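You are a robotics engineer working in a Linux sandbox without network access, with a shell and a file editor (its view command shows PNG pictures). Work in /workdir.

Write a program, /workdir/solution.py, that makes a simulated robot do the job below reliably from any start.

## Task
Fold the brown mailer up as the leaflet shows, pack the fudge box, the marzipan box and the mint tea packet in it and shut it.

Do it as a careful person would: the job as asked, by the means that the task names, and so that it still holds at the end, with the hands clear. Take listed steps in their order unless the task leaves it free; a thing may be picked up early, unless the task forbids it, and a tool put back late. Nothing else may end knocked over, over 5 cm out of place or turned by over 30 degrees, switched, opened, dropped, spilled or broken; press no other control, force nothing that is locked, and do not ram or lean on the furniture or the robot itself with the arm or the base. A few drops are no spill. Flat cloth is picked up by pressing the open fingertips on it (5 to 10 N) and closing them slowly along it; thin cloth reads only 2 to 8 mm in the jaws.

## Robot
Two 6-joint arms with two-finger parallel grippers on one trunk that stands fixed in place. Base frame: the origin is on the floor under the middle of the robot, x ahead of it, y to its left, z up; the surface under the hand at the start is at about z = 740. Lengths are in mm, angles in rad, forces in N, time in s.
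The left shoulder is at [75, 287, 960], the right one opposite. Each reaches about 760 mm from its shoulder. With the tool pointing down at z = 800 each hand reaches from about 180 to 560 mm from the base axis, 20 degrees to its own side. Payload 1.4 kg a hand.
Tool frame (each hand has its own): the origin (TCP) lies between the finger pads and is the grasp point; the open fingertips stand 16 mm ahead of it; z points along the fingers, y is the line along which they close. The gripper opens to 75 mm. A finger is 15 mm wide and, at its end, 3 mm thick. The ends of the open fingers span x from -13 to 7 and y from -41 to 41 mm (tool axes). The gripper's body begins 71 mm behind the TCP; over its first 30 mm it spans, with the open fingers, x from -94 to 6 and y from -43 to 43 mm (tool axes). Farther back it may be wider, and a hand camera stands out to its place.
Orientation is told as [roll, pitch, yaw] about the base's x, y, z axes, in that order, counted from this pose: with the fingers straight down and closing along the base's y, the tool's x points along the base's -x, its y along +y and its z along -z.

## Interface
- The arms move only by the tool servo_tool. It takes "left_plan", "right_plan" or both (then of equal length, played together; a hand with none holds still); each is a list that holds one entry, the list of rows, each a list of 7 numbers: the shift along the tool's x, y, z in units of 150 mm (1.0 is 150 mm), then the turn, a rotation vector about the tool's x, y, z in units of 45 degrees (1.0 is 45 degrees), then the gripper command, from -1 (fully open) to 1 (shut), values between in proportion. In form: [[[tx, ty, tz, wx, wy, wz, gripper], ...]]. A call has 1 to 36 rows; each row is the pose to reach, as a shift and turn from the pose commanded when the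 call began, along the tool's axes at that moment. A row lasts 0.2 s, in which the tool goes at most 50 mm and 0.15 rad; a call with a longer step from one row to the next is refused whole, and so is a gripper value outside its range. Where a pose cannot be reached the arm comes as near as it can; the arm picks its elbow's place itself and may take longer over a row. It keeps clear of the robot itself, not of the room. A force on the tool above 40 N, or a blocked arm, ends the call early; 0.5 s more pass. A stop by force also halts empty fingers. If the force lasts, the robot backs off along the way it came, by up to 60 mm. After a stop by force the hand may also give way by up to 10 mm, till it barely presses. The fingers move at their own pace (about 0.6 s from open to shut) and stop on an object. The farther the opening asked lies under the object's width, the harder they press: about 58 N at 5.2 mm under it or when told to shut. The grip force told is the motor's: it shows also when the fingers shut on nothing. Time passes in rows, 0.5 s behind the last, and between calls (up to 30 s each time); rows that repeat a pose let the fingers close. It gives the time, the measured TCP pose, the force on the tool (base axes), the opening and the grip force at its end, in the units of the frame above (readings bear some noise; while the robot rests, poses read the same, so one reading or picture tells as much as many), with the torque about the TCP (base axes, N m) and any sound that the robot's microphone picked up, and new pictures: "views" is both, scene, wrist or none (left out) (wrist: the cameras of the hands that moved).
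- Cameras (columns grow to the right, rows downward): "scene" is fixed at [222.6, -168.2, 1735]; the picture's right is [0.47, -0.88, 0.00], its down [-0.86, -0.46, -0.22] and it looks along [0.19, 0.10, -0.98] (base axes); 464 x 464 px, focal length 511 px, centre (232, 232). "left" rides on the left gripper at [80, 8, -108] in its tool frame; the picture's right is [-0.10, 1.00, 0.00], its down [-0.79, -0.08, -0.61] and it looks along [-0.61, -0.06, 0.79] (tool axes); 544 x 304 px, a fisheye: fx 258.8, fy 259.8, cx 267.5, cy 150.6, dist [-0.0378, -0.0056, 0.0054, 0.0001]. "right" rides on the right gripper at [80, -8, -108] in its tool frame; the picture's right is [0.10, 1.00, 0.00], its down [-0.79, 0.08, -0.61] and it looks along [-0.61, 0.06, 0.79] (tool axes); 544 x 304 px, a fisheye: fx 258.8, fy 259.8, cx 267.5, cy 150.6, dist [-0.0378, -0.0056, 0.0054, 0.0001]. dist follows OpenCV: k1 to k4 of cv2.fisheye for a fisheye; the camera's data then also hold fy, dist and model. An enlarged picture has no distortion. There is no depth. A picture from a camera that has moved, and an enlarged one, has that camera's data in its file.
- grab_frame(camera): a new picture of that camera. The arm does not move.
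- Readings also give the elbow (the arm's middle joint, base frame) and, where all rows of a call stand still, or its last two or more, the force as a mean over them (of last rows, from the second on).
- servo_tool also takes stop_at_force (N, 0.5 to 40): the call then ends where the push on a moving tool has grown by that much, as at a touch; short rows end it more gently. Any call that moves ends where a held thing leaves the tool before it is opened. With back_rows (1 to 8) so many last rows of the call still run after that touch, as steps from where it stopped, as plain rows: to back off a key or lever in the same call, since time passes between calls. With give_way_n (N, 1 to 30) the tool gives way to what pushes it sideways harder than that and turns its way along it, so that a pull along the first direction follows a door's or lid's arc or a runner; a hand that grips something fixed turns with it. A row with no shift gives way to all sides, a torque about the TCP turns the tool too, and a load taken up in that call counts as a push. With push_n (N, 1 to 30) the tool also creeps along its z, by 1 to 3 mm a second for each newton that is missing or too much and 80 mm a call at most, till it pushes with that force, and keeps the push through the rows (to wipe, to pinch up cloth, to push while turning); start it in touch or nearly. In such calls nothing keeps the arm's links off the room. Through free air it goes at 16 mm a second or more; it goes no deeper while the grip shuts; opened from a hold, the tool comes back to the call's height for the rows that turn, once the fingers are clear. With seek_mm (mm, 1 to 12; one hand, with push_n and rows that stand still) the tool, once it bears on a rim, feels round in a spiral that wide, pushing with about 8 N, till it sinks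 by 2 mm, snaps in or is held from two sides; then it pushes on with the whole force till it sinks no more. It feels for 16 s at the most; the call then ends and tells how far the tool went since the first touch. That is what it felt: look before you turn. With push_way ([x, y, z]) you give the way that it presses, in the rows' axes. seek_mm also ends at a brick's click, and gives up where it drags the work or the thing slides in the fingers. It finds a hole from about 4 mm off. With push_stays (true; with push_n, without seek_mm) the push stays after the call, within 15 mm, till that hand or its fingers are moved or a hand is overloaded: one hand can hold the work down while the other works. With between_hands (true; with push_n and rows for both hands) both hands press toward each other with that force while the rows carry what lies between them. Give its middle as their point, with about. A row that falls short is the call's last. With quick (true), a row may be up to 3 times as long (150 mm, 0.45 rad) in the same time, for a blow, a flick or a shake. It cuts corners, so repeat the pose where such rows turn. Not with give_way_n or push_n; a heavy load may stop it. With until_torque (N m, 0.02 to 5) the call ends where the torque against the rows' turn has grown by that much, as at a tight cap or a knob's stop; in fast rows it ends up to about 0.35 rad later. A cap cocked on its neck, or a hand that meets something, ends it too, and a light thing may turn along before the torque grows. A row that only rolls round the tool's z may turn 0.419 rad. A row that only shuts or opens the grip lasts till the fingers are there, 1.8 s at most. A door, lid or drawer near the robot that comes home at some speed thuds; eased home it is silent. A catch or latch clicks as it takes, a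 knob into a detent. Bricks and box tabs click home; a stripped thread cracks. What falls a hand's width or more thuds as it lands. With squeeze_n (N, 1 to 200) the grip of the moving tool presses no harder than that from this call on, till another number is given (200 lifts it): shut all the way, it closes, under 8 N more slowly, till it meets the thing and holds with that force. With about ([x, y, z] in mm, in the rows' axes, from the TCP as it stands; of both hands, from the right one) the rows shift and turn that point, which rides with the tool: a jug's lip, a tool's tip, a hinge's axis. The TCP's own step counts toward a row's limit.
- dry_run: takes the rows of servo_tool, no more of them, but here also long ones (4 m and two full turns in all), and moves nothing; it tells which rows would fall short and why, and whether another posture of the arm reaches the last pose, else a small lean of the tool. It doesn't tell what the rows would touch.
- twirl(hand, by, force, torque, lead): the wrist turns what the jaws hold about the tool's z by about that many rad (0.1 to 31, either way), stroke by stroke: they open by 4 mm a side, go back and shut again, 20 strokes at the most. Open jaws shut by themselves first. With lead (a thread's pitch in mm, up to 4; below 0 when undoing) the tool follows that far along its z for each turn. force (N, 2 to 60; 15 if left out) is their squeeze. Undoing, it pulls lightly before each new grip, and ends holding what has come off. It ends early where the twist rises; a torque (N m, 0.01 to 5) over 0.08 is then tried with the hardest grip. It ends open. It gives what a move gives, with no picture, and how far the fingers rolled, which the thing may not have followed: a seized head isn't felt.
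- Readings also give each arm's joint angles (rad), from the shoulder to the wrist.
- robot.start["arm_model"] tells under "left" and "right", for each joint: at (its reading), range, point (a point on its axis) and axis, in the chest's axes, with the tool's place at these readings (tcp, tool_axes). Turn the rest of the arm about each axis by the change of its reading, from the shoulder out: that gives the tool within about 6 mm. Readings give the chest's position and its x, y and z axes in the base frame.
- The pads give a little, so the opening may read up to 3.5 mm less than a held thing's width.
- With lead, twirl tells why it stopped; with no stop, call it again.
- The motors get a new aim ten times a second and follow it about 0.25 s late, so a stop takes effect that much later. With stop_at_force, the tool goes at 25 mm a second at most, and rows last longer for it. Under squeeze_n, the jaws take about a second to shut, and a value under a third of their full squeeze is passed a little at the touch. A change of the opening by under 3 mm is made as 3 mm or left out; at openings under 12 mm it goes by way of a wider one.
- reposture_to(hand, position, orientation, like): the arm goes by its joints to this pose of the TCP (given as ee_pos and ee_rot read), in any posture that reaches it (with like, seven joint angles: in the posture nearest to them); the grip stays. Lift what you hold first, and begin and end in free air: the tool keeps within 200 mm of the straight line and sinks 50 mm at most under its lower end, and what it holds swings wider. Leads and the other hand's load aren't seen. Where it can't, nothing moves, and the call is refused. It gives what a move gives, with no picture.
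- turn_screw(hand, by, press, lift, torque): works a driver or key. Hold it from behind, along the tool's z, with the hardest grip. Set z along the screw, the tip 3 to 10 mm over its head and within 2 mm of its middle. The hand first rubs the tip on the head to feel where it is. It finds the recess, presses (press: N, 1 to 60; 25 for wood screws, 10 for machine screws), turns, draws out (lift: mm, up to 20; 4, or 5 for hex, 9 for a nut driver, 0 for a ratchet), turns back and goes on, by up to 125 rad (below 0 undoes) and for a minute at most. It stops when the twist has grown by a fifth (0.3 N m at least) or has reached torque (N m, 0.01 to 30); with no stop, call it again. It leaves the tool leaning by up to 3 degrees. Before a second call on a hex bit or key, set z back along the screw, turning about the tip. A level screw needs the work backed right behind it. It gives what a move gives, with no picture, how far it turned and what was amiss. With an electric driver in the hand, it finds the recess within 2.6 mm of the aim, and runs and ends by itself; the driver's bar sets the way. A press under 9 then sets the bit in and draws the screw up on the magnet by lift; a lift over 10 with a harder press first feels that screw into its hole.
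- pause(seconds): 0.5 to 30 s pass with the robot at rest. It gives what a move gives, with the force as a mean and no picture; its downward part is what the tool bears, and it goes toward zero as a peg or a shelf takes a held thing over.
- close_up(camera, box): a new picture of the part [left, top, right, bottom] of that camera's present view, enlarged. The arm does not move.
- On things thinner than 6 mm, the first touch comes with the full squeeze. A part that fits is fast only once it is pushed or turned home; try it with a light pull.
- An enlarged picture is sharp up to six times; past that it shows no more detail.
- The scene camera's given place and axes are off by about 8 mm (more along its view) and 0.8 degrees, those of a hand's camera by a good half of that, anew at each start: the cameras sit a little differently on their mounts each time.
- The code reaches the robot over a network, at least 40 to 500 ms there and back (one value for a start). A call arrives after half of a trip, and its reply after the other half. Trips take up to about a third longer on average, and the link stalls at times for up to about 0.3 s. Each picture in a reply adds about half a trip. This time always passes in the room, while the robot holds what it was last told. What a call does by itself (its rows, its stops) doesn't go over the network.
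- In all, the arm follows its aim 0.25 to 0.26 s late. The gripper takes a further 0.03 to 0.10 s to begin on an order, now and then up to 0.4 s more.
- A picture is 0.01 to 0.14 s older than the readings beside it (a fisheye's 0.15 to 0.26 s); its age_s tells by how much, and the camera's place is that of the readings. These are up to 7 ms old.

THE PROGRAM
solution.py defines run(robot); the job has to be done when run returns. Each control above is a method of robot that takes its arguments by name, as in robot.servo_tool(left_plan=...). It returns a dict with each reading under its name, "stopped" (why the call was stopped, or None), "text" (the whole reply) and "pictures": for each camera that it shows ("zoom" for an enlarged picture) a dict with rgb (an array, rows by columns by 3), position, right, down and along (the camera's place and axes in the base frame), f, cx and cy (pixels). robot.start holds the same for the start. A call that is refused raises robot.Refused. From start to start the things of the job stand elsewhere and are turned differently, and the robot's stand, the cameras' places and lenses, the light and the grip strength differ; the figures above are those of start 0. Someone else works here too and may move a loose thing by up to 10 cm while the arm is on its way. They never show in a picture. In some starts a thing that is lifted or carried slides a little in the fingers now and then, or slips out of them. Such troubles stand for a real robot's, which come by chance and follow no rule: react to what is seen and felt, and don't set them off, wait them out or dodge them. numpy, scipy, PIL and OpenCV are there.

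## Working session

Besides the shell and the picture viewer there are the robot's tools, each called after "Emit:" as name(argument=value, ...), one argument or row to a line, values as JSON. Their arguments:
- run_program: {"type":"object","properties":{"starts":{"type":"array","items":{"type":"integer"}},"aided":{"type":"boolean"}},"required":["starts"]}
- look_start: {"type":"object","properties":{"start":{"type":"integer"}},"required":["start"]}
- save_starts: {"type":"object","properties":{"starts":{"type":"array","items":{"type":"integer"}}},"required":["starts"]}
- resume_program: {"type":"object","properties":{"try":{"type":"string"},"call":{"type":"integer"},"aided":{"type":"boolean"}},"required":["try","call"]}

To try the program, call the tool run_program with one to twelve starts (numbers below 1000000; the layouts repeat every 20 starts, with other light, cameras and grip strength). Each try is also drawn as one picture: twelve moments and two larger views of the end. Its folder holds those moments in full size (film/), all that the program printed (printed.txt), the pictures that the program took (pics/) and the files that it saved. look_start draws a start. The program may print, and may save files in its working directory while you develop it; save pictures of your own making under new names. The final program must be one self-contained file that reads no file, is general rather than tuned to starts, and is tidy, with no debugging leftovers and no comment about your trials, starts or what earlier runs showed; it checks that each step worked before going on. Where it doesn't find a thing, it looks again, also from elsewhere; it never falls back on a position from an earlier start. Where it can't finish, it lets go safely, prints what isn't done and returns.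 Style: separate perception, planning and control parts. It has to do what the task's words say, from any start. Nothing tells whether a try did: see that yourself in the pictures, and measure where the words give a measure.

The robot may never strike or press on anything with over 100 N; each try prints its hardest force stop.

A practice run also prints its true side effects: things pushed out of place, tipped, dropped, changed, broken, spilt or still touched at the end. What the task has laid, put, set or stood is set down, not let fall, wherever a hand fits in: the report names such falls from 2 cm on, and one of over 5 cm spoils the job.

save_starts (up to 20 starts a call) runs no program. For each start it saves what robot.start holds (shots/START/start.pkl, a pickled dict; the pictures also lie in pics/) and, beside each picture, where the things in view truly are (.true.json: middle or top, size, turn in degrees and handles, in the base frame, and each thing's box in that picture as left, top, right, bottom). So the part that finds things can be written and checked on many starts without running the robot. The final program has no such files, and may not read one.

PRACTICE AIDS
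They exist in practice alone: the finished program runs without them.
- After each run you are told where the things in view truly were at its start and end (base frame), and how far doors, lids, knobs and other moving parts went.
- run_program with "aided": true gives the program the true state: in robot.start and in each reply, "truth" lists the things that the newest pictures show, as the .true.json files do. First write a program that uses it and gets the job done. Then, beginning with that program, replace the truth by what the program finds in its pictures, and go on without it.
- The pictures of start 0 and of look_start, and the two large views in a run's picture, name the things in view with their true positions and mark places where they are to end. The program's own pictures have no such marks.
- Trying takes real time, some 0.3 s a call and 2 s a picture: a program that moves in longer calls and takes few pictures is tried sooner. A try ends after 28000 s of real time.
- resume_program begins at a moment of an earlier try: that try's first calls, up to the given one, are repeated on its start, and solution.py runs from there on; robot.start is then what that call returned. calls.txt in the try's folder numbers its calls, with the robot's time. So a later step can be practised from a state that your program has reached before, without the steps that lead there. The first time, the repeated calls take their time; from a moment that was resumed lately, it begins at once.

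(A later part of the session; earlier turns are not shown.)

```bash
cd /workdir; cat src/f_plan.py
```

```text
# ---------------------------------------------------------------- planning: keys
# Keys are planned in the mailer's axes for the left hand and the left side. The right hand gets their mirror image.

OPEN = 75.0
WORK_X, FLAT_X, OVERFOLD_X, WORK_Y = 365.0, (325.0, 345.0), 300.0, (-60.0, 120.0)
MIRROR = np.diag([1.0, -1.0, 1.0, 1.0])
BACK_EAR, FRONT_EAR = "left back ear", "left front ear"
TRAY = {"back": 90}


class Key:
    """A pose of the tool, its opening, and the force and moment (N m) that it is to exert there."""

    def __init__(self, t, width, force=(0, 0, 0), at=None, moment=(0, 0, 0)):
        self.t, self.width = t, width
        self.force, self.moment = vec(*force), vec(*moment)
        self.at = apply(t, TIP) if at is None else vec(*at)

    def moved(self, motion):
        matrix = motion[:3, :3]
        return Key(motion @ self.t, self.width, matrix @ self.force, apply(motion, self.at), matrix @ self.moment)

    def off(self, u=0, v=0, z=0, back=0, width=None):
        """The key without its load, shifted, drawn back along the fingers, or with another opening."""
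        return Key(shift(u, v, z) @ self.t @ shift(0, 0, -back), self.width if width is None else width)

    def on_side(self, side):
        if side == "left":
            return self
        flip = vec(1, -1, 1)
        return Key(MIRROR @ self.t @ MIRROR, self.width, flip * self.force, flip * self.at, -flip * self.moment)


def attitude(yaw, near, out):
    """Fingers down and turned by yaw; then the hand leans towards the robot and to the left."""
    up = unit(vec(-np.tan(np.radians(near)), np.tan(np.radians(out)), 1))
    axis = np.cross(UP, up)
    return rotation(axis / np.sinc(np.arccos(up[2]) / np.pi)) @ rotation(UP * np.radians(yaw)) @ FINGERS_DOWN


def leaning(near, out):
    """Fingers that close along v, leaning towards the robot and then rolled to the left."""
    return rotation(-X * np.radians(out)) @ rotation(-Y * np.radians(near)) @ FINGERS_DOWN


def key_at(point, matrix, width, tool_point=TIP, force=(0, 0, 0)):
    """The key that puts a point of the tool at a point and exerts a force there."""
    return Key(pose(matrix, vec(*point) - matrix @ tool_point), width, force, point)


def low_corner(matrix, y):
    """The lower corner of a fingertip."""
    return vec(6 if matrix[2, 0] < 0 else -7, y, 16)


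def spot(name, angles, u, v, z=0):
    return apply(folded(name, angles), (u, v, z))


def carried(grip, name, angles):
    """For a tool pose that grips a panel at some angles: the tool's pose as a function of the angles."""
    relative = inverse(folded(name, angles)) @ grip
    return lambda new_angles: folded(name, new_angles) @ relative


# ---------------------------------------------------------------- planning: looking

def lookout(yaw, near, out, place):
    return Key(pose(attitude(yaw, near, out), place), OPEN)


REST = lookout(-10, 0, 15, (-40, 215, 190))
OTHER_LOOKOUTS = [lookout(-90, 0, 24, (0, 185, 230)), lookout(-20, 15, 15, (10, 215, 260))]
CALIBRATION_LOOKOUTS = [lookout(10, 32, 10, (80, 130, 130)), lookout(-60, 20, 40, (30, 130, 110)),
                        lookout(-90, 0, 12, (10, 130, 150)), lookout(25, 5, 35, (-30, 170, 110)), REST]
LID_LOOKOUT = lookout(-90, 0, 42, (-30, 145, 95))
TRAY_LOOKOUT = lookout(0, 12, 0, (-35, 8, 140))
ITEM_LOOKOUTS = [lookout(0, 12, 0, (60, 260, 190)), lookout(0, 30, 0, (140, 190, 170)),
                 lookout(0, 0, 0, (-70, 300, 200)), lookout(30, 15, 0, (60, 330, 190))]


# ---------------------------------------------------------------- planning: the flat blank

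def slide_key(z, press=0):
    """Shut fingertips over the flat side wall."""
    return key_at((40, 118, CARD + z), FINGERS_DOWN, 0, force=-press * UP)


def drag_keys(start, end, press):
    """A fingertip that presses on the blank drags it from one pose to another; it overshoots, as friction holds it back."""
    way = (end[:3, 3] - start[:3, 3]) / max(distance(start, end), 10)
    return [Key(t, 0, press * (way / 2 - UP)) for t in (start, shift(9 * way) @ end)]


def press_key(place, z, press=0):
    """Both open fingertips on the blank, to pin it."""
    return key_at((*place, CARD + z), attitude(-90, 0, 28), 60, (6, 0, 16), -press * UP)


def ear_key(angle, yaw, lean, depth, push, lift):
    """The outer finger's pad against the edge or the underside of the back ear."""
    frame, matrix = folded(BACK_EAR, {BACK_EAR: angle}), attitude(yaw, 10, lean)
    along, normal = frame[:3, 1], frame[:3, 2]
    tip = apply(frame, (86, 144, 0)) + depth * (matrix[:, 2] if matrix[:, 2] @ normal < 0 else -along)
    return key_at(tip, matrix, 40, low_corner(matrix, 20), lift * normal - push * along)


def ear_lift():
    """The pad rubs the flat ear's edge up off the table."""
    return [ear_key(*row) for row in ((0, 12, 9, 0, 11, 0), (4, 12, 9, 0, 11, 0.5), (8, 12, 9, 0, 11, 1),
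                                      (12, 11, 10, 0, 11, 1), (16, 10, 12, 0, 11, 1), (20, 9, 15, 0, 11, 1.5),
                                      (25, 7, 20, 0, 10, 1.5), (30, 5, 25, 0, 9, 2), (37, 3, 30, 0, 8, 2.5),
                                      (45, 0, 33, 0, 7, 3), (52, 0, 33, 0, 6, 3))]


def ear_sweep(angle, top):
    """The finger gets under the raised ear and sweeps it far over, since it springs back."""
    depth = min((54 * sin(angle) - 3) / cos(30), 20)
    rows = [(37, 32, depth, 4, 1.5), (50, 33, depth, 3, 2), (62, 30, 14, 1, 2), (75, 26, 15, 0, 2), (90, 22, 16, 0, 2.5),
            (110, 18, 16, 0, 3), (130, 15, 16, 0, 3), (top, 15, 16, 0, 3.5)]
    rows = [(angle, 30, depth, 0, 0), (angle + 5, 30, depth, 3, 0.5)] + [row for row in rows if row[0] > angle + 10]
    return [ear_key(a, 0, *rest) for a, *rest in rows]


# ---------------------------------------------------------------- planning: front and back walls

EAR_PAD = vec(-4, 0, 5)


def ear_grip(angles, u, spin):
    """The jaws round the raised back ear, the handle for the back wall; the hand is upright at a wall angle of spin."""
    t = tool_pose(vec(u, EAR_V + 42, CARD / 2), vec(-sin(spin), -cos(spin), 0), -UP, EAR_PAD)
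    return Key(folded(BACK_EAR, angles) @ t, 30)


def wall_at(grip, tool):
    """The back wall's angle, told by the place of the tool that holds its ear."""
    return min(range(100), key=lambda wall: np.linalg.norm(apply(grip({"back": wall, BACK_EAR: 89}) - tool, EAR_PAD)))


def back_wall_key(grip, wall, press, pull, limit):
    """The hand that holds the ear at an angle of the back wall; past a limit the ear turns in the pads."""
    place = apply(grip({"back": wall, BACK_EAR: 89}), EAR_PAD)
    matrix = grip({"back": min(wall, limit), BACK_EAR: 89})[:3, :3]
    return Key(pose(matrix, place - matrix @ EAR_PAD), 0, (-pull, 0, -press), place)


def lid_down_key(wall, gap=0):
    """Shut fingertips on the lid's inside: they lay it on the table, which tips the base up."""
    return key_at(spot("back", {"back": wall}, 160, 40, CARD + gap), attitude(0, 22, 0), 0)


def front_grip(tilt, wall, width, v=35, depth=32, spin=20):
    """The jaws round the front wall."""
    t = tool_pose(vec(-BASE_U - depth, v, CARD / 2), vec(cos(spin), -sin(spin), 0), UP)
    return Key(folded("front", {"base": tilt, "front": wall}) @ t, width)


def tipped_front_grip(tilt, wall):
    """The hand comes steeper than the front wall stands, so as to stay clear of the trunk."""
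    key = front_grip(tilt, wall, 60)
    return key.moved(turn(Y, np.clip(max(100 - tilt, 56) - tilt - wall, 0, 32), key.at))


def front_wall_key(tilt, wall, moment, press=None):
    """The hand folds the front wall, and bears down on the crease so that the base stays on its back edge."""
    press = moment * 1000 / (2 * BASE_U) if press is None else press
    return Key(front_grip(tilt, wall, 0).t, 0, -press * UP, spot("base", {"base": tilt}, -BASE_U, 35), moment * Y)


def front_ear_sweep(angle, top):
    """Shut fingertips push the front ear round, far past the right angle."""
    hinge, keys = vec(-61, EAR_V, 30), []
    for a in [angle - 24] + [a for a in (0, 25, 50, 75, 100, 115, 128) if angle - 5 < a < top - 8] + [top]:
        along, normal = vec(sin(a), cos(a), 0), vec(cos(a), -sin(a), 0)
        tip = hinge + along * 46 - normal * np.interp(a, (0, 25, 100, 146), (11, 16, 8, 6)) + UP * np.interp(a, (0, 90), (-3, 2))
        keys.append(key_at(tip, attitude(-90, 0, np.interp(a, (25, 120), (20, 42))), 0, force=normal * max(a, 0) / 38))
    return keys


# ---------------------------------------------------------------- planning: rolling a side wall

def roll_key(v, z, out, width, near, push, u):
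    return key_at((u, v, z), leaning(near, out), width, (0, width / 2, 16), -push * Y)


def straddle_key(z, out, width, near, u):
    """The outer finger props the outer wall while the inner finger folds the inner wall down."""
    matrix, outer = leaning(near, out), vec(u, 96, z)
    inner = outer - matrix[:, 1] * width
    lever = (inner - (0, 88, 66))[1:]
    fold = np.degrees(np.arctan2(-lever[0], lever[1])) % 360
    folding = (280 + 1.2 * fold) / max(np.hypot(*lever), 20) * vec(0, -cos(fold), -sin(fold))
    at = outer if out > 3 else vec(u, 96, 62)
    propping = max(0, (480 - np.cross(inner - (0, BASE_V, 0), folding)[0]) / at[2] + 1.5)
    return Key(key_at(outer, matrix, width, (0, width / 2, 16)).t, width, folding - propping * Y, at,
               np.cross(inner - at, folding) / 1000)


def roll_sweep():
    """From under the side's edge to the outer wall standing upright between the fingers."""
    return [roll_key(*row) for row in ((212, 22, 50, 0, 8, 0, 30), (196, 48, 48, 0, 12, 1, 30), (182, 62, 48, 15, 20, 2, 25),
                                       (160, 62, 48, 46, 28, 3, 15), (135, 56, 48, 60, 32, 4, 10),
                                       (114, 52, 48, 60, 34, 5, 8))]


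def roll_over():
    return [straddle_key(*row) for row in ((48, 48, 58, 36, 8), (50, 35, 46, 38, 10), (52, 18, 35, 41, 12),
                                           (48, 6, 29, 44, 22), (38, 0, 25, 48, 32), (28, 0, 23, 49, 40))]


def clamp_key(width=0, push=0, press=0):
    """The jaws round the rolled wall; the palm can press its top strip down."""
    return Key(roll_key(90, 28, 0, 0, 48, 0, 34).t, width, (0, -push, -press), (-35, 90, 67))


class Holder:
    """The hand that holds the mailer down with a force at a point, and with a moment that keeps the back wall up."""

    def __init__(self, t, at, press, moment):
        self.t, self.at, self.press, self.moment = t, at, press, moment

    def key(self, tilt=0, push=0, prop=0):
        """It can tilt the mailer about its own side, which lifts the other side, or brace it against the other hand."""
        return Key(turn(X, -tilt, (0, BASE_V, 0)) @ self.t, 0, (0, -push, -self.press), self.at, (prop, -self.moment, 0))


# ---------------------------------------------------------------- planning: the items

CARRY_Z, GATE_U, GATE_V = 30.0, -25.0, 205.0
PACKING_PITCH, FETCHING_PITCHES = 18.0, (18.0, 6.0, -6.0, -18.0, 36.0)
SLOTS = {"fudge box": 49.0, "mint tea packet": -50.0, "marzipan box": 0.0}
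TRAY_RIM = Shape(np.eye(4), [0 if name in ("base", "lid", "flap") or "wing" in name else 90 for name in NAMES]).rim[::2]


def hand_beside(box, place):
    return "left" if place[1, 3] > box[1, 3] else "right"


def item_grip(pitch):
    """The tool's pose on an item, whose origin is the middle of its underside."""
    return tool_pose(vec(-np.clip(pitch, -18, 18), 0, 7), vec(sin(pitch), 0, -cos(pitch)), Y, (0, 0, 12))


class Carriage:
    """A grip on an item and the item's poses on its way, judged by the arm's reach and the hand's clearance."""

    def __init__(self, arm, pitch, route, obstacles):
        self.grip, self.route = item_grip(pitch), route
        tools = [blend(a, b, part) @ self.grip for a, b in zip(route[1:], route[2:]) for part in np.linspace(0, 1, 6)]
        room = min(arm.room(t) for t in tools[::2] + tools[-1:])
        gap = min(hand_gap(t, obstacles) for t in tools + [shift(z * UP) @ tools[0] for z in (-CARRY_Z, 50, 100)])
        self.feasible = room > -0.1 and gap > 10
        self.merit = (self.feasible + min(room, 0.05) + min(gap, 22) / 200 - abs(pitch - PACKING_PITCH) / 1000
                      - abs(yaw_of(inverse(route[0]) @ route[-1])) / 5000)


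def best_carriage(arm, place, goal, obstacles, pitches=(PACKING_PITCH,)):
    """The best way to take an item by either end and bring it, low over the table, to above a goal."""
    carriages = []
    for start in (place, place @ turn(UP, 180)):
        lifted, high = (shift(CARRY_Z * UP) @ t for t in (start, goal))
        (x, y, z), (goal_x, goal_y, _) = lifted[:3, 3], high[:3, 3]
        vias = [pose(t[:3, :3], position) for t, position in
                ((high, (x, y, z)), (lifted, (goal_x, goal_y, z)), (lifted, (x, goal_y, z)), (high, (x, goal_y, z)))]
        carriages += [Carriage(arm, pitch, [start, lifted, via, high], obstacles)
                      for via in [blend(lifted, high, 0.5)] + vias for pitch in pitches]
    return max(carriages, key=lambda carriage: carriage.merit)


def packing_carriage(arms, place, tray):
    """The hand on an item's side, and how it brings the item to the gate beside the tray."""
    hand = hand_beside(tray, place)
    return hand, best_carriage(arms[hand], place, tray @ shift(GATE_U, SIDE[hand] * GATE_V, 0), apply(tray, TRAY_RIM))


def handier_y(arms, place, tray):
    """The nearest place across the table for the tray at which an item can be packed; None if there is none."""
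    ys = sorted(range(-90, 151, 30), key=lambda y: abs(y - tray[1, 3]))
    return next((y for y in ys if packing_carriage(arms, place, on_table(WORK_X, y, 0))[1].feasible), None)


def free_slot(name, spans):
    """Where across the tray an item goes, given the spans of those in it, and how high the floor is there."""
    def room(v):
        return min([max(low - v, v - high) - ITEMS[name][1] / 2 for low, high in spans] + [8])

    v = max(np.arange(-50.0, 51), key=lambda v: room(v) - abs(v - SLOTS[name]) / 200)
    return (v, 0.0) if room(v) > 0 else (0.0, ITEMS[name][2])


def footprint(name, place, margin=0.0):
    half = ITEMS[name][:2] / 2 + np.asarray(margin)
    return apply(place, [(a * half[0], b * half[1], 0) for a, b in ((1, 1), (-1, 1), (-1, -1), (1, -1))])


def overlapping(a, b):
    return cv2.intersectConvexConvex(*(cv2.convexHull(np.float32(p)[:, :2].copy()) for p in (a, b)))[0] > 0


def work_areas(box, goal):
    """What the blank sweeps on its way to a goal and in its later shifts, and where the fingers work beside it."""
    flat = [np.c_[panel.outline, 0 * panel.outline[:, 0]] for panel in PANELS.values()]
    areas = [np.vstack([apply(blend(box, goal, part), corners) for part in (0, 0.5, 1)]) for corners in flat]
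    x, y, _ = goal[:3, 3]
    for x_range, v in (((x + 70, x + 120), 185), ((OVERFOLD_X - 55, WORK_X + 60), 226), ((WORK_X + 15, WORK_X + 45), 245)):
        areas.append(np.array([(along, y + s * v) for along in x_range for s in (1, -1)]))
    return areas


def in_the_way(name, place, areas):
    return any(overlapping(footprint(name, place, 8), area) for area in areas)


def free_spots(name, items, ground, box, areas):
    """Places on an item's side of the mailer with room for it and the fingers, outside some areas; the nearest first."""
    here = items[name]
    others = [footprint(other, place, 12) for other, place in items.items() if other != name]
    side = np.sign(apply(inverse(box), here[:3, 3])[1])
    spots = [box @ shift(u, side * v, 0) for u in range(10, 236, 25) for v in range(210, 290, 15)]
    spots = [spot for spot in spots if not in_the_way(name, spot, areas)
             and not any(overlapping(footprint(name, spot, 12), other) for other in others)
             and ground.share_free(footprint(name, spot, (4, 22))) > 0.97]
    return sorted(spots, key=lambda spot: distance(spot, here) + 2 * abs(apply(inverse(box), spot[:3, 3])[1]))


def work_place(box, items, ground):
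    """Where the flat blank is worked: near the middle of the free table, with few items to be moved out of the way."""
    def trouble(goal):
        areas = work_areas(box, goal)
        hindering = [name for name, place in items.items() if in_the_way(name, place, areas)]
        return abs(goal[1, 3] - middle) + sum(25 if free_spots(name, items, ground, goal, areas) else 200 for name in hindering)

    x, middle = np.clip(box[0, 3], *FLAT_X), ground.middle(box[1, 3])
    return min((on_table(x, np.clip(middle + aside, *WORK_Y), 0) for aside in range(-40, 41, 10)), key=trouble)


# ---------------------------------------------------------------- planning: flap, wings and lid

def flap_grip(lid, flap, width=0, moment=0, push=0):
    """The jaws round the tuck flap."""
    angles = {**TRAY, "lid": lid, "flap": flap}
    t = folded("flap", angles) @ tool_pose(vec(FLAP_U + 26, 45, CARD / 2), vec(-cos(45), -sin(45), 0), -UP)
    return Key(t, width, -folded("lid", angles)[:3, 2] * push, spot("lid", angles, FLAP_U, 45, CARD / 2), -moment * Y)


def wing_key(lid, wing, width, push=0, reach=40, gap=0):
    """The front finger's tip on the outside of the wing; the rear finger props the lid."""
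    frame, matrix = folded("left wing", {**TRAY, "lid": lid, "left wing": wing}), attitude(90, 0, 58)
    corner = low_corner(matrix, -np.sign(matrix[0, 1]) * width / 2)
    return key_at(apply(frame, (180, WING_V + reach, -gap)), matrix, width, corner, frame[:3, 2] * push)


def wing_sweep(lid, angle):
    rows = ((28, 52, 3, 41), (52, 54, 3, 40), (80, 54, 4, 36), (100, 52, 5, 37), (118, 46, 5), (135, 36, 4), (150, 26, 2),
            (160, 13))
    return [wing_key(lid, angle, 54, gap=gap) for gap in (25, 5)] + [wing_key(lid, *row) for row in rows if row[0] > angle + 5]


FLAP_REACH, LID_REACH = 33.0, 73.0


def corner_hand(near):
    return rotation(-Y * np.radians(near)) @ attitude(-90, 0, 35)


def tuck_key(lid, flap, gap=0):
    """The front finger presses on the flap near its crease and so draws the lid down; the rear one is close behind the lid."""
    reach, near = np.interp(lid, (10, 46), (18, 28)), np.interp(lid, (10, 46), (-14, 0))
    front = spot("flap", {**TRAY, "lid": lid, "flap": flap}, FLAP_U + reach, 8, -gap)
    return key_at(front, corner_hand(near), 54, (6, -27, 16), vec(-1, 0, -3) * (gap == 0))


def pinch_key(lid, flap, push):
    """The fingertips pinch the corner of flap and lid: the opening sets the flap's bend, the height sets the lid's."""
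    angles = {**TRAY, "lid": lid, "flap": flap}
    front, rear = spot("flap", angles, FLAP_U + FLAP_REACH, 8), spot("lid", angles, LID_U + LID_REACH, 8)
    span = rear - front
    matrix = corner_hand(np.degrees(np.arctan2(span[2], span[0])))
    return key_at((front + rear) / 2, matrix, np.linalg.norm(span), (6, 0, 16), (push, 0, -4))


def backstop_key(gap, push=0):
    """Shut fingertips behind the back wall."""
    matrix = attitude(-32, -14, 55)
    return key_at((BASE_U + CARD / 2 + gap, -6, 48), matrix, 0, (6, 0, 16), -push * X)


def lid_key(lid, press, near=-4, width=OPEN, push=0):
    """The rear finger's tip on the lid."""
    point = spot("lid", {**TRAY, "lid": lid}, LID_U + LID_REACH, 8)
    return key_at(point, corner_hand(near), width, (6, width / 2, 16), (push, 0, -press))
```

```bash
cd /workdir; cat src/g_control.py dev/exp.py src/a_geometry.py src/b_mailer.py src/c_arm.py
```

```text
# ---------------------------------------------------------------- control: the arms

SAG = vec(0, 0, 2)


class Control:
    """Turns key poses into rows for the servo tool and keeps the latest readings."""

    def __init__(self, robot):
        self.robot, self.reading, self.clicks = robot, robot.start, 0
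        self.arms = {hand: Arm(robot.start, hand) for hand in SIDE}
        self.errors = {hand: ArmError(arm, hand) for hand, arm in self.arms.items()}
        self.aim = {hand: self.measured(hand) for hand in SIDE}
        self.opening = {hand: self.width(hand) for hand in SIDE}

    def measured(self, hand):
        matrix = Rotation.from_euler("xyz", self.reading[hand + "_ee_rot"]).as_matrix() @ FINGERS_DOWN
        return pose(matrix, self.reading[hand + "_ee_pos"])

    def tool(self, hand):
        """Where the tool truly is."""
        return self.errors[hand].true_pose(self.measured(hand))

    def width(self, hand):
        return self.reading[hand + "_width"]

    def force(self, hand):
        return vec(*self.reading[hand + "_wrist_force"])

    def resync(self, hand):
        """In free air the hand rests near its command: what lies beyond the joints' friction is a lost count."""
        here, aim = self.measured(hand), self.aim[hand]
        off = here[:3, 3] + SAG - aim[:3, 3]
        twist = rotvec_of(here @ inverse(aim))
        self.aim[hand] = pose(rotation(twist - np.clip(twist, -0.012, 0.012)) @ aim[:3, :3],
                              aim[:3, 3] + off - np.clip(off, -1.5, 1.5))

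    def between(self, stations, step):
        """Rows that lead from the present aim through the stations, none longer than a step."""
        rows = {hand: [(self.aim[hand], self.opening[hand])] for hand in stations}
        for index in range(max(len(way) for way in stations.values())):
            goals = {hand: way[min(index, len(way) - 1)] for hand, way in stations.items()}
            ways = [inverse(rows[hand][-1][0]) @ goal for hand, (goal, _) in goals.items()]
            count = int(np.ceil(max(max(np.linalg.norm(way[:3, 3]) / step, np.linalg.norm(rotvec_of(way)) / 0.13, 1)
                                    for way in ways) - 1e-6))
            for hand, (goal, width) in goals.items():
                origin = rows[hand][-1][0]
                rows[hand] += [(blend(origin, goal, (k + 1) / count), width) for k in range(count)]
        return {hand: way[1:] for hand, way in rows.items()}

    def command(self, hand, key):
        arm, error = self.arms[hand], self.errors[hand]
        return arm.eased(key.t, lambda t: arm.loaded(error.read_pose(t), key.force, key.at, key.moment))

    def rows(self, plans, step, hold):
        """The poses and openings, row by row and all within reach, that lead each hand through its keys."""
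        rows = self.between({hand: [(self.command(hand, key), key.width) for key in keys] for hand, keys in plans.items()}, step)
        rows = self.between({hand: [(self.arms[hand].eased(t, margin=REACH_MARGIN / 3), width) for t, width in way]
                             for hand, way in rows.items()}, step)
        return {hand: way + way[-1:] * hold for hand, way in rows.items()}

    def call(self, rows, **options):
        for hand, way in rows.items():
            ways = [(inverse(self.aim[hand]) @ t, width) for t, width in way]
            options[hand + "_plan"] = [[[*(t[:3, 3] / 150), *(rotvec_of(t) / (np.pi / 4)), 1 - 2 * width / OPEN]
                                        for t, width in ways]]
            if "push_n" in options:
                options["push_way"] = list(self.aim[hand][:3, :3].T @ -UP)
        self.reading = self.robot.servo_tool(**options)
        self.clicks += str(self.reading.get("heard")).count("click")
        for hand, way in rows.items():
            self.aim[hand], self.opening[hand] = way[-1]
        short = [hand for hand in rows if any(name.startswith(hand + " hand out of") for name in self.reading)]
        for hand in SIDE if self.reading["stopped"] else short:
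            self.aim[hand] = self.measured(hand)
        return not (self.reading["stopped"] or short)

    def move(self, plans, step=30.0, hold=1, views="none", free=False, through_slips=True, **options):
        """Leads the hands through their keys; tells whether they got to the end."""
        rows = self.rows(plans, step, hold)
        standing = {hand: [(self.aim[hand], self.opening[hand])] for hand in SIDE if hand not in plans}
        while any(rows.values()):
            last = all(len(way) <= 36 for way in rows.values())
            if self.call({hand: way[:36] for hand, way in rows.items()}, views=views if last else "none", **options):
                rows = {hand: way[36:] for hand, way in rows.items()}
                continue
            slip = re.search(r"row (\d+).*left the tool", self.reading["stopped"] or "")
            if not (slip and through_slips):
                return False
            rows = self.between({**standing, **{hand: way[int(slip[1]) - 1:] for hand, way in rows.items()}}, step)
        for hand in plans if free else ():
            self.resync(hand)
        return True

    def pause(self, seconds):
        self.reading = self.robot.pause(seconds=seconds)

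    def picture(self, hand):
        """The picture that came with the latest readings, or else a new one."""
        pictures = self.reading.get("pictures", {})
        return (pictures if hand in pictures else self.robot.grab_frame(camera=hand)["pictures"])[hand]

import pickle,glob,traceback,time,copy
np.set_printoptions(precision=1,suppress=True,linewidth=200)
LOG=open('log.txt','w')
def log(*a): LOG.write(' '.join(map(str,a))+'\n'); LOG.flush()
def tname(n): return n.replace('brown mailer ','').replace('outer wall','outer').replace('inner wall','inner').replace('wall top','top').replace('lid wing','wing').replace('tuck flap','flap').replace(' wall','')
def abbr(n): return n.replace('left ','L').replace('right ','R').replace('front ear','fe').replace('back ear','be').replace('outer','out').replace('inner','in')
class Spy:
    """Wraps the robot: logs every call with the truth."""
    def __init__(s,robot): s.r=robot; s.start=robot.start; s.Refused=robot.Refused; s.job=None; s.ang={}; s.tbox=None; s.tilt=0; s.items={}; s.shown={}; s.n=0; s.truth(robot.start)
    def truth(s,r):
        o=[]
        for t in r.get('truth',[]):
            if t['name']=='brown mailer':
                s.tbox=on_table(*t['centre'][:2],t['yaw']+90); s.tilt=t['tilt']; m='M%s%.0f'%(vec(*t['centre'][:2]),t['yaw']+90)+(' t%d'%t['tilt'] if t['tilt'] else '')
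                if m!=s.shown.get('M'): o.append(m); s.shown['M']=m
            elif 'now' in t and 'mailer' in t['name']:
                n=tname(t['name']); s.ang[n]=t['now']
                if abs(t['now']-s.shown.get(n,0))>1.5: o.append('%s=%.0f'%(abbr(n),t['now'])); s.shown[n]=t['now']
            elif t['name'] in ITEMS: s.items[t['name']]=t
        return ' '.join(sorted(o))
    def __getattr__(s,name):
        def f(**k):
            if WATCH and name=='servo_tool' and s.job.stage in WATCH: k['views']='wrist'
            r=getattr(s.r,name)(**k); s.n+=1; j=s.job
            if name=='grab_frame': log('  grab',s.truth(r)); return r
            t='#%.1f '%r['clock']
            if name!='grab_frame':
                j.control.reading=r; Q=j.frame[:3,:3].T
                for h in SIDE:
                    if h+'_plan' in k: t+='%s%s F%s w%.0f%s '%(h[0].upper(),apply(inverse(j.frame)@j.control.tool(h),TIP).round(),(Q@j.control.force(h)).round(),r[h+'_width'],'/%.0f'%r[h+'_finger_force'] if r[h+'_finger_force']>3 and r[h+'_width']>3 else '')
            ex={k[:26]:str(v)[:70] for k,v in r.items() if k=='heard' or 'out of' in k}
            log(t,(r['stopped'] or '').replace('the force on the tool passed its ','').replace('stopped in ','')[:60],s.truth(r),ex or ''); return r
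        return f
JOINT=False; WATCH=(); FIX=False; FIRST=0; LAST=99
class Dev(Job):
    MEMORY=('packed','home','locked')
    def __init__(s,robot):
        s.spy=Spy(robot); s.spy.job=s; Job.__init__(s,s.spy); s.stage=-1; s.states=[]; s.data=[]; s.sg=0
    def move(s,plans,**k):
        for h,keys in plans.items():
            c=s.control; A=c.arms[h]
            m=min([A.room(A.loaded(c.errors[h].read_pose(q.t),q.force,q.at,q.moment)) for q in keys if np.linalg.norm(q.force)>1]+[1])
            if m<REACH_MARGIN: log('EASED',h[0],'%.2f'%m,traceback.extract_stack()[-4].name,traceback.extract_stack()[-4].lineno)
        try: return Job.move(s,plans,**k)
        finally:
            for h in plans if JOINT else ():
                c=s.control; A=c.arms[h]; key=plans[h][-1]; q=lambda t: A.solve(t)[0]; rd=c.errors[h].read_pose(key.t); cm=c.command(h,key)
                log('   want',apply(inverse(s.frame)@key.t,TIP).round(),'room %.2f'%A.room(cm),'lean %.0f/%.0f'%tuple(np.degrees(np.arcsin(t[0,2])) for t in (c.tool(h),key.t)))
    def dump(s):
        r=s.control.reading; S=s.sight; b=S.belief
        s.states.append(dict(clock=r['clock'],pos={h:vec(*r[h+'_ee_pos']) for h in SIDE},stage=s.stage,aim=dict(s.control.aim),opening=dict(s.control.opening),frame=s.frame,resting=set(s.resting),
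            belief=(b.errors,b.box,b.angles,b.covariance),ground=S.ground and S.ground.free,items=dict(S.items),casts=S.casts,mounts=S.mounts,ang=dict(s.spy.ang),extra={k:copy.deepcopy(getattr(s,k)) for k in getattr(s,'MEMORY',())}))
        pickle.dump(s.states,open('state3.pkl','wb'))
    def restore(s):
        r=s.spy.start; c=[]
        for f in sorted(glob.glob('/workdir/runs/*/state3.pkl'))[::-1][:150]:
            for st in pickle.load(open(f,'rb')): c.append((abs(st['clock']-r['clock'])*.3+sum(abs(vec(*r[h+'_ee_pos'])-st['pos'][h]).sum() for h in SIDE),-len(c),st,f))
        d,_,st,f=min(c,key=lambda x:(round(x[0],1),-x[1])); log('resume',round(d,1),f[14:28],'stage',st['stage'])
        s.control.aim=dict(st['aim']); s.control.opening=dict(st['opening']); s.frame=st['frame']; s.resting=st['resting']; S=s.sight
        S.adopt(Belief(*st['belief'])); S.items=st['items']; S.casts=st['casts']; S.mounts=st['mounts']; s.spy.ang={**st['ang'],**s.spy.ang}; s.spy.shown=dict(s.spy.ang)
        S.ground=Ground.__new__(Ground); S.ground.free=st['ground'] if st.get('ground') is not None else np.ones((120,220),bool)
        for k,v in st['extra'].items(): setattr(s,k,v)
        return st['stage']
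    def shots(s,hands):
        out=Job.shots(s,hands)
        for sh in out: s.keep(sh)
        return out
    def keep(s,sh):
        p={k:v for k,v in s.control.picture(sh.hand).items() if k!='rgb'} if sh.hand in s.control.reading.get('pictures',{}) else None
        if p: sh.raw=(sh.hand,p,cv2.imencode('.png',sh.view.rgb)[1],sh.read)
    def compare(s):
        b=s.sight.belief; T=s.spy
        if T.tbox is None: return ''
        A={**T.ang,'base':T.tilt}; o=''
        if T.tilt<3: o='d%s%.1f'%((b.box[:2,3]-T.tbox[:2,3]).round(),yaw_of(b.box)-yaw_of(T.tbox))
        return o+' '+' '.join('%s:%.0f/%.0f'%(abbr(n),b.angles[n],A[n]) for n in A if abs(b.angles[n]-A[n])>3.5 and n not in s.locked)
    def record(s,kind,shots,priors):
        s.data.append(dict(kind=kind,stage=s.stage,clock=s.control.reading['clock'],shots=[getattr(sh,'raw',None) for sh in shots],priors=[(p.errors,p.box,p.angles,p.covariance) for p in priors],ang={**s.spy.ang,'base':s.spy.tilt},tbox=s.spy.tbox,items=dict(s.spy.items)))
    def survey(s,outcomes=({},),measure=(),*a,**k):
        n=[]; S=s.sight; ranked=Sight.ranked
        def spy(shots,priors): n[:]=[shots,priors]; return ranked(S,shots,priors)
        S.ranked=spy
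        try: Job.survey(s,outcomes,measure,*a,**k)
        finally:
            if n: s.record('survey',*n)
        b=S.belief; log('SURVEY n%d sh%.2f'%(len(n[0]),b.share),' '.join('%s=%.0f~%.1f'%(abbr(m),b.angles[m],b.doubt(m)) for m in measure),s.compare())
        if FIX and s.spy.tbox is not None:
            A={**s.spy.ang,'base':s.spy.tilt if s.spy.tilt>3 else 0}; bad={m:A[m] for m in A if abs(A[m]-b.angles[m])>7}
            if bad: log('FIXED',[abbr(m) for m in bad]); S.adopt(n[1][0].assuming(A,1,slide=10).searched(n[0]).fitted(n[0])); s.follow_belief()
        s.dump()
    def glance(s,hands,*a,**k):
        S=s.sight; n=[]; h=hands[0]; pre=inverse(s.frame)@s.control.tool(h)
        def spy(shots,prior): n[:]=[shots,[prior],Sight.refine(S,shots,prior)]; return n[2]
        S.refine=spy
        try: Job.glance(s,hands,*a,**k)
        finally:
            del S.refine; s.record('glance',*n[:2]); post=inverse(s.frame)@s.control.tool(h)
            log('  glance sh%.2f/%d'%(n[2].share,n[2].support),(apply(post,TIP)-apply(pre,TIP)).round(),s.compare())
    def calibrate(s):
        Job.calibrate(s); log('CAL',[len(s.sight.mounts[h]) for h in SIDE],s.sight.belief.share.round(2),s.compare(),list(s.sight.items),s.sight.belief.errors); s.dump()
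    def fetch(s,name,h,c):
        t=s.spy.items.get(name); p=c.route[0]
        if t: log('fetch',name[:4],(p[:2,3]-t['centre'][:2]).round(),'%.0f'%wrap(yaw_of(p)-t['yaw'],180),'at',p[:2,3].round(),'yaw %.0f merit %.2f'%(yaw_of(p),c.merit),'pitch %.0f'%np.degrees(np.arcsin(c.grip[0,2])),'to',c.route[-1][:2,3].round())
        return Job.fetch(s,name,h,c)
    def is_shut(s):
        r=Job.is_shut(s); log('shut?',r,'%.1f~%.1f sh%.2f'%(s.angles['lid'],s.sight.belief.doubt('lid'),s.sight.belief.share),s.spy.ang.get('lid')); return r
    def is_packed(s,name):
        n=name in s.packed or name in s.sight.items; r=Job.is_packed(s,name); t=s.spy.items.get(name)
        if not n: log('packed?',name[:4],r and vec(*s.packed[name]),t and s.spy.tbox is not None and (apply(inverse(s.spy.tbox),t['centre']).round(),'%.0f'%wrap(t['yaw']-yaw_of(s.spy.tbox),180),t.get('tilt')))
        return r
def print(*a): log('!!',*a)
def run(robot):
    j=Dev(robot); t0=time.process_time()
    try:
        first=j.restore() if robot.start['clock']>0.5 else 0
        main(j,first)
    except Exception: log('!!',traceback.format_exc()[-300:])
    log('END stage',j.stage,'cpu %d'%(time.process_time()-t0),'calls',j.spy.n,{abbr(k):round(v) for k,v in j.spy.ang.items()})
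    pickle.dump(dict(data=j.data,casts=j.sight.casts,mounts=j.sight.mounts,start={k:v for k,v in robot.start.items() if k!='pictures'}),open('data3.pkl','wb'))
def steps(j,first,last=99):
    for i,(name,f) in enumerate(j.steps()):
        if first<=i<=last and not(i==0 and j.sight.belief): j.stage=i; log('== %d'%i,name); f()
"""Fold the brown mailer, pack three things in it and shut it.

Lengths are in mm, forces in N and angles in degrees unless a name says otherwise.
A pose is a 4 x 4 matrix.
"""
import re

import cv2
import numpy as np
from scipy import ndimage
from scipy.spatial.transform import Rotation

# ---------------------------------------------------------------- geometry

X, Y, UP = np.eye(3)
TABLE_Z = 740.0
FINGERS_DOWN = np.diag([-1.0, 1.0, -1.0])
SIDE = {"left": 1, "right": -1}
OTHER = {"left": "right", "right": "left"}


def vec(*values):
    return np.array(values, float)


def unit(v):
    return np.asarray(v, float) / np.linalg.norm(v)


def sin(deg):
    return np.sin(np.radians(deg))


def cos(deg):
    return np.cos(np.radians(deg))


def wrap(deg, period=360.0):
    return (deg + period / 2) % period - period / 2


def rotation(rotvec):
    return cv2.Rodrigues(np.asarray(rotvec, float))[0]


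def rotvec_of(matrix):
    return Rotation.from_matrix(matrix[:3, :3]).as_rotvec()


def pose(matrix=np.eye(3), position=(0, 0, 0)):
    out = np.eye(4)
    out[:3, :3] = matrix
    out[:3, 3] = position
    return out


def shift(*offset):
    return pose(position=np.ravel(offset))


def turn(axis, deg, through=(0, 0, 0)):
    """The motion that turns about a line."""
    matrix = rotation(unit(axis) * np.radians(deg))
    return pose(matrix, through - matrix @ through)


def inverse(t):
    return pose(t[:3, :3].T, -t[:3, :3].T @ t[:3, 3])


def apply(t, points):
    return np.asarray(points, float) @ t[:3, :3].T + t[:3, 3]


def blend(a, b, part):
    matrix = a[:3, :3] @ rotation(part * rotvec_of(a[:3, :3].T @ b[:3, :3]))
    return pose(matrix, a[:3, 3] + part * (b[:3, 3] - a[:3, 3]))


def distance(a, b):
    return np.linalg.norm(a[:3, 3] - b[:3, 3])


def on_table(x, y, yaw):
    return shift(x, y, TABLE_Z) @ turn(UP, yaw)


def yaw_of(t):
    return np.degrees(np.arctan2(t[1, 0] - t[0, 1], t[0, 0] + t[1, 1]))


def tool_pose(point, along, closing, tool_point=(0, 0, 16)):
    """The tool pose that puts tool_point at point, with the fingers pointing along a direction."""
    z = unit(along)
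    y = unit(closing - z * np.dot(closing, z))
    matrix = np.column_stack([np.cross(y, z), y, z])
    return pose(matrix, point - matrix @ tool_point)


# ---------------------------------------------------------------- the mailer's build
# Mailer axes: u towards the lid, v to the left, z up from the table. Panels are given as they lie flat.

CARD = 3.0
BASE_U, BASE_V = 59.0, 93.2
EAR_V, WING_V = 89.8, 82.4
WALL_TOP_V, INNER_V, SIDE_EDGE_V = 156.2, 163.1, 223.0
FRONT_EDGE_U, LID_U, FLAP_U, FLAP_EDGE_U = -121.0, 122.0, 235.0, 290.5


class Panel:
    """A flat piece of the blank, hinged to its parent along a crease. The base tips about its back edge."""

    def __init__(self, parent, crease, outward, outline):
        self.parent = parent
        self.crease = vec(*crease, CARD / 2)
        self.outward = vec(*outward, 0)
        self.axis = np.cross(self.outward, UP)
        self.outline = np.array(outline, float)
        if cv2.contourArea(self.outline.astype(np.float32), True) < 0:
            self.outline = self.outline[::-1]


def both_halves(half):
    return half + [(u, -v) for u, v in reversed(half)]


def build_panels():
    notch = [(FRONT_EDGE_U + 10.5 * sin(a), 10.5 * cos(a)) for a in (0, 36, 72)]
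    panels = {
        "base": Panel(None, (BASE_U, 0), (-1, 0), both_halves([(-BASE_U, BASE_V), (BASE_U, BASE_V)])),
        "front": Panel("base", (-BASE_U, 0), (-1, 0), both_halves([(-BASE_U, EAR_V), (FRONT_EDGE_U, EAR_V)] + notch)),
        "back": Panel("base", (BASE_U, 0), (1, 0), both_halves([(BASE_U, EAR_V), (LID_U, EAR_V)])),
        "lid": Panel("back", (LID_U, 0), (1, 0), both_halves([(LID_U, WING_V), (FLAP_U, WING_V)])),
        "flap": Panel("lid", (FLAP_U, 0), (1, 0), both_halves([(FLAP_U, 76.5), (268, 76), (277, 74.5), (284, 70),
                                                               (288.5, 63), (FLAP_EDGE_U, 55)])),
    }
    ear = [(61.5, EAR_V), (61.5, 140), (65.5, 143.8), (102.5, 143.8), (117, 120), (119.5, EAR_V)]
    wing = [(124.5, WING_V), (126.5, 91), (131.5, 100), (140, 111), (151, 121), (174, 134.8), (210.5, 134.8),
            (228.5, WING_V)]
    outer = [(-59.7, BASE_V), (-59.7, WALL_TOP_V), (59.7, WALL_TOP_V), (59.7, BASE_V)]
    top = [(-56, WALL_TOP_V), (-56, INNER_V), (56, INNER_V), (56, WALL_TOP_V)]
    edge = [(20, SIDE_EDGE_V), (22, SIDE_EDGE_V + 2.3), (40, SIDE_EDGE_V + 2.3), (42, SIDE_EDGE_V), (52.5, SIDE_EDGE_V),
            (55.7, INNER_V)]
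    inner = [(-u, v) for u, v in reversed(edge)] + edge
    for side, s in SIDE.items():
        for name, parent, crease_u, crease_v, outline in (
                ("front ear", "front", -90, EAR_V, [(-u, v) for u, v in ear]),
                ("back ear", "back", 90, EAR_V, ear),
                ("wing", "lid", 180, WING_V, wing),
                ("outer", "base", 0, BASE_V, outer),
                ("top", f"{side} outer", 0, WALL_TOP_V, top),
                ("inner", f"{side} top", 0, INNER_V, inner)):
            panels[f"{side} {name}"] = Panel(parent, (crease_u, s * crease_v), (0, s), [(u, s * v) for u, v in outline])
    return panels


PANELS = build_panels()
NAMES = list(PANELS)
ITEMS = {"fudge box": vec(82, 42, 18), "marzipan box": vec(78, 36, 18), "mint tea packet": vec(74, 44, 18)}


def folded(name, angles):
    """The motion that takes a panel from flat to its place at these crease angles, in the mailer's axes."""
    t = np.eye(4)
    while name:
        panel = PANELS[name]
        t = turn(panel.axis, angles.get(name, 0.0), panel.crease) @ t
        name = panel.parent
    return t


# ---------------------------------------------------------------- the robot's build

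JOINTS = [0, 1, 3, 4, 5, 6]
STIFFNESS = vec(320, 320, 320, 15, 15, 10)
TRUNK_FRONT, TRUNK_TOP = 146.0, 868.0
REACH_MARGIN = 0.015
TIP = vec(0, 0, 16)
HAND_BALLS = np.array([(x, s * y, z, radius) for s in (1, -1) for x, y, z, radius in
                       ((-10, 42, -15, 32), (-40, 20, -85, 66), (100, 28, -108, 12), (100, 28, -142, 12))], float)
HAND_BLOCKS = np.array([((-30, -45, -17), (6, 45, 16)), ((-55, -52, -38), (6, 52, -17)), ((-100, -56, -200), (20, 56, -38)),
                        ((0, -28, -142), (100, 28, -108))], float)


class Arm:
    """Kinematics of one arm."""

    def __init__(self, start, hand):
        model = start["arm_model"][hand]
        chest = vec(*start["chest position"])
        self.at = np.array(model["at"], float)[JOINTS]
        self.range = np.array(model["range"], float)[JOINTS]
        self.points = np.array(model["point"], float)[JOINTS] + chest
        self.axes = np.array([unit(model["axis"][j]) for j in JOINTS])
        self.tool = pose(Rotation.from_matrix(np.array(model["tool_axes"], float).T).as_matrix(), model["tcp"] + chest)
        self.home = vec(0, 0, 1, 1, 1, 0) * np.pi / 2
        self.home_tool, points, axes = self.forward(self.home)
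        self.signs = np.sign([axes[0, 2], axes[4, 0], axes[5, 2]])
        self.shoulder = points[0]
        wrist = vec(points[5, 0], points[5, 1], points[4, 2])
        self.wrist_in_tool = apply(inverse(self.home_tool), wrist)
        links = np.diff(np.vstack([points[:4], wrist]), axis=0)
        self.links = links[:, 0] + 1j * links[:, 2]

    def forward(self, q):
        """The tool's pose, and each joint's point and axis."""
        t, points, axes = np.eye(4), [], []
        for point, axis, angle in zip(self.points, self.axes, q - self.at):
            points.append(apply(t, point))
            axes.append(t[:3, :3] @ axis)
            t = t @ turn(axis, np.degrees(angle), point)
        return t @ self.tool, np.array(points), np.array(axes)

    def solve(self, t):
        """The joint angles for a pose, and their least distance (rad) to a limit: below 0 out of reach."""
        wrist = apply(t, self.wrist_in_tool) - self.shoulder
        azimuth = np.arctan2(wrist[1], wrist[0])
        m = rotation(-azimuth * UP) @ t[:3, :3] @ self.home_tool[:3, :3].T
        pitch = np.arctan2(m[0, 2], m[2, 2])
        swing, roll = -np.arcsin(np.clip(m[1, 2], -1, 1)), np.arctan2(m[1, 0], m[1, 1])
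        base, upper, fore, last = self.links
        goal = np.hypot(wrist[0], wrist[1]) + 1j * wrist[2] - base - last * np.exp(-1j * pitch)
        bend = (abs(goal) ** 2 - abs(upper) ** 2 - abs(fore) ** 2) / (2 * abs(upper * fore))
        elbow = np.arccos(np.clip(bend, -1, 1)) + np.angle(fore / upper)
        lift = np.angle((upper + fore * np.exp(-1j * elbow)) / goal)
        q = self.home + vec(self.signs[0] * azimuth, lift, elbow, pitch - lift - elbow,
                            self.signs[1] * swing, self.signs[2] * roll)
        return q, min((q - self.range[:, 0]).min(), (self.range[:, 1] - q).min(), 0.55 * (0.992 - bend))

    def room(self, t):
        """How far (rad) a pose stays from the joints' limits and from the trunk; below 0 it is out of reach."""
        q, margin = self.solve(t)
        points = np.vstack([apply(t, HAND_BALLS[:, :3]), self.forward(q)[1][3:5]])
        radii = np.r_[HAND_BALLS[:, 3], 59, 49]
        beyond = points[:, ::2] - (TRUNK_FRONT, TRUNK_TOP)
        gaps = np.hypot(*np.maximum(beyond, 0).T) + np.minimum(beyond.max(1), 0) - radii
        return min(margin, gaps.min() / 200)

    def eased(self, t, command=lambda t: t, margin=REACH_MARGIN):
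        """The command for a pose, which is leant about the fingertips as little as the reach demands."""
        if self.room(command(t)) > margin:
            return command(t)
        tip = apply(t, TIP)
        for deg in range(3, 40, 3):
            best = max((command(turn(vec(cos(way), sin(way), 0), deg, tip) @ t) for way in range(0, 360, 45)), key=self.room)
            if self.room(best) > margin:
                return best
        return command(t)

    def loaded(self, t, force, at, moment):
        """The pose to command so that the soft joints, held at t, exert a force and a moment (N m)."""
        q, _ = self.solve(t)
        here, points, axes = self.forward(q)
        torque = np.cross(axes, at - points) @ force / 1000 + axes @ moment
        return self.forward(q + torque / STIFFNESS)[0] @ inverse(here) @ t


def hand_gap(t, points):
    """How near the hand, at a pose of its tool, comes to some points."""
    local = apply(inverse(t), points)[:, None]
    return np.linalg.norm(local - np.clip(local, HAND_BLOCKS[:, 0], HAND_BLOCKS[:, 1]), axis=2).min(initial=100)
```

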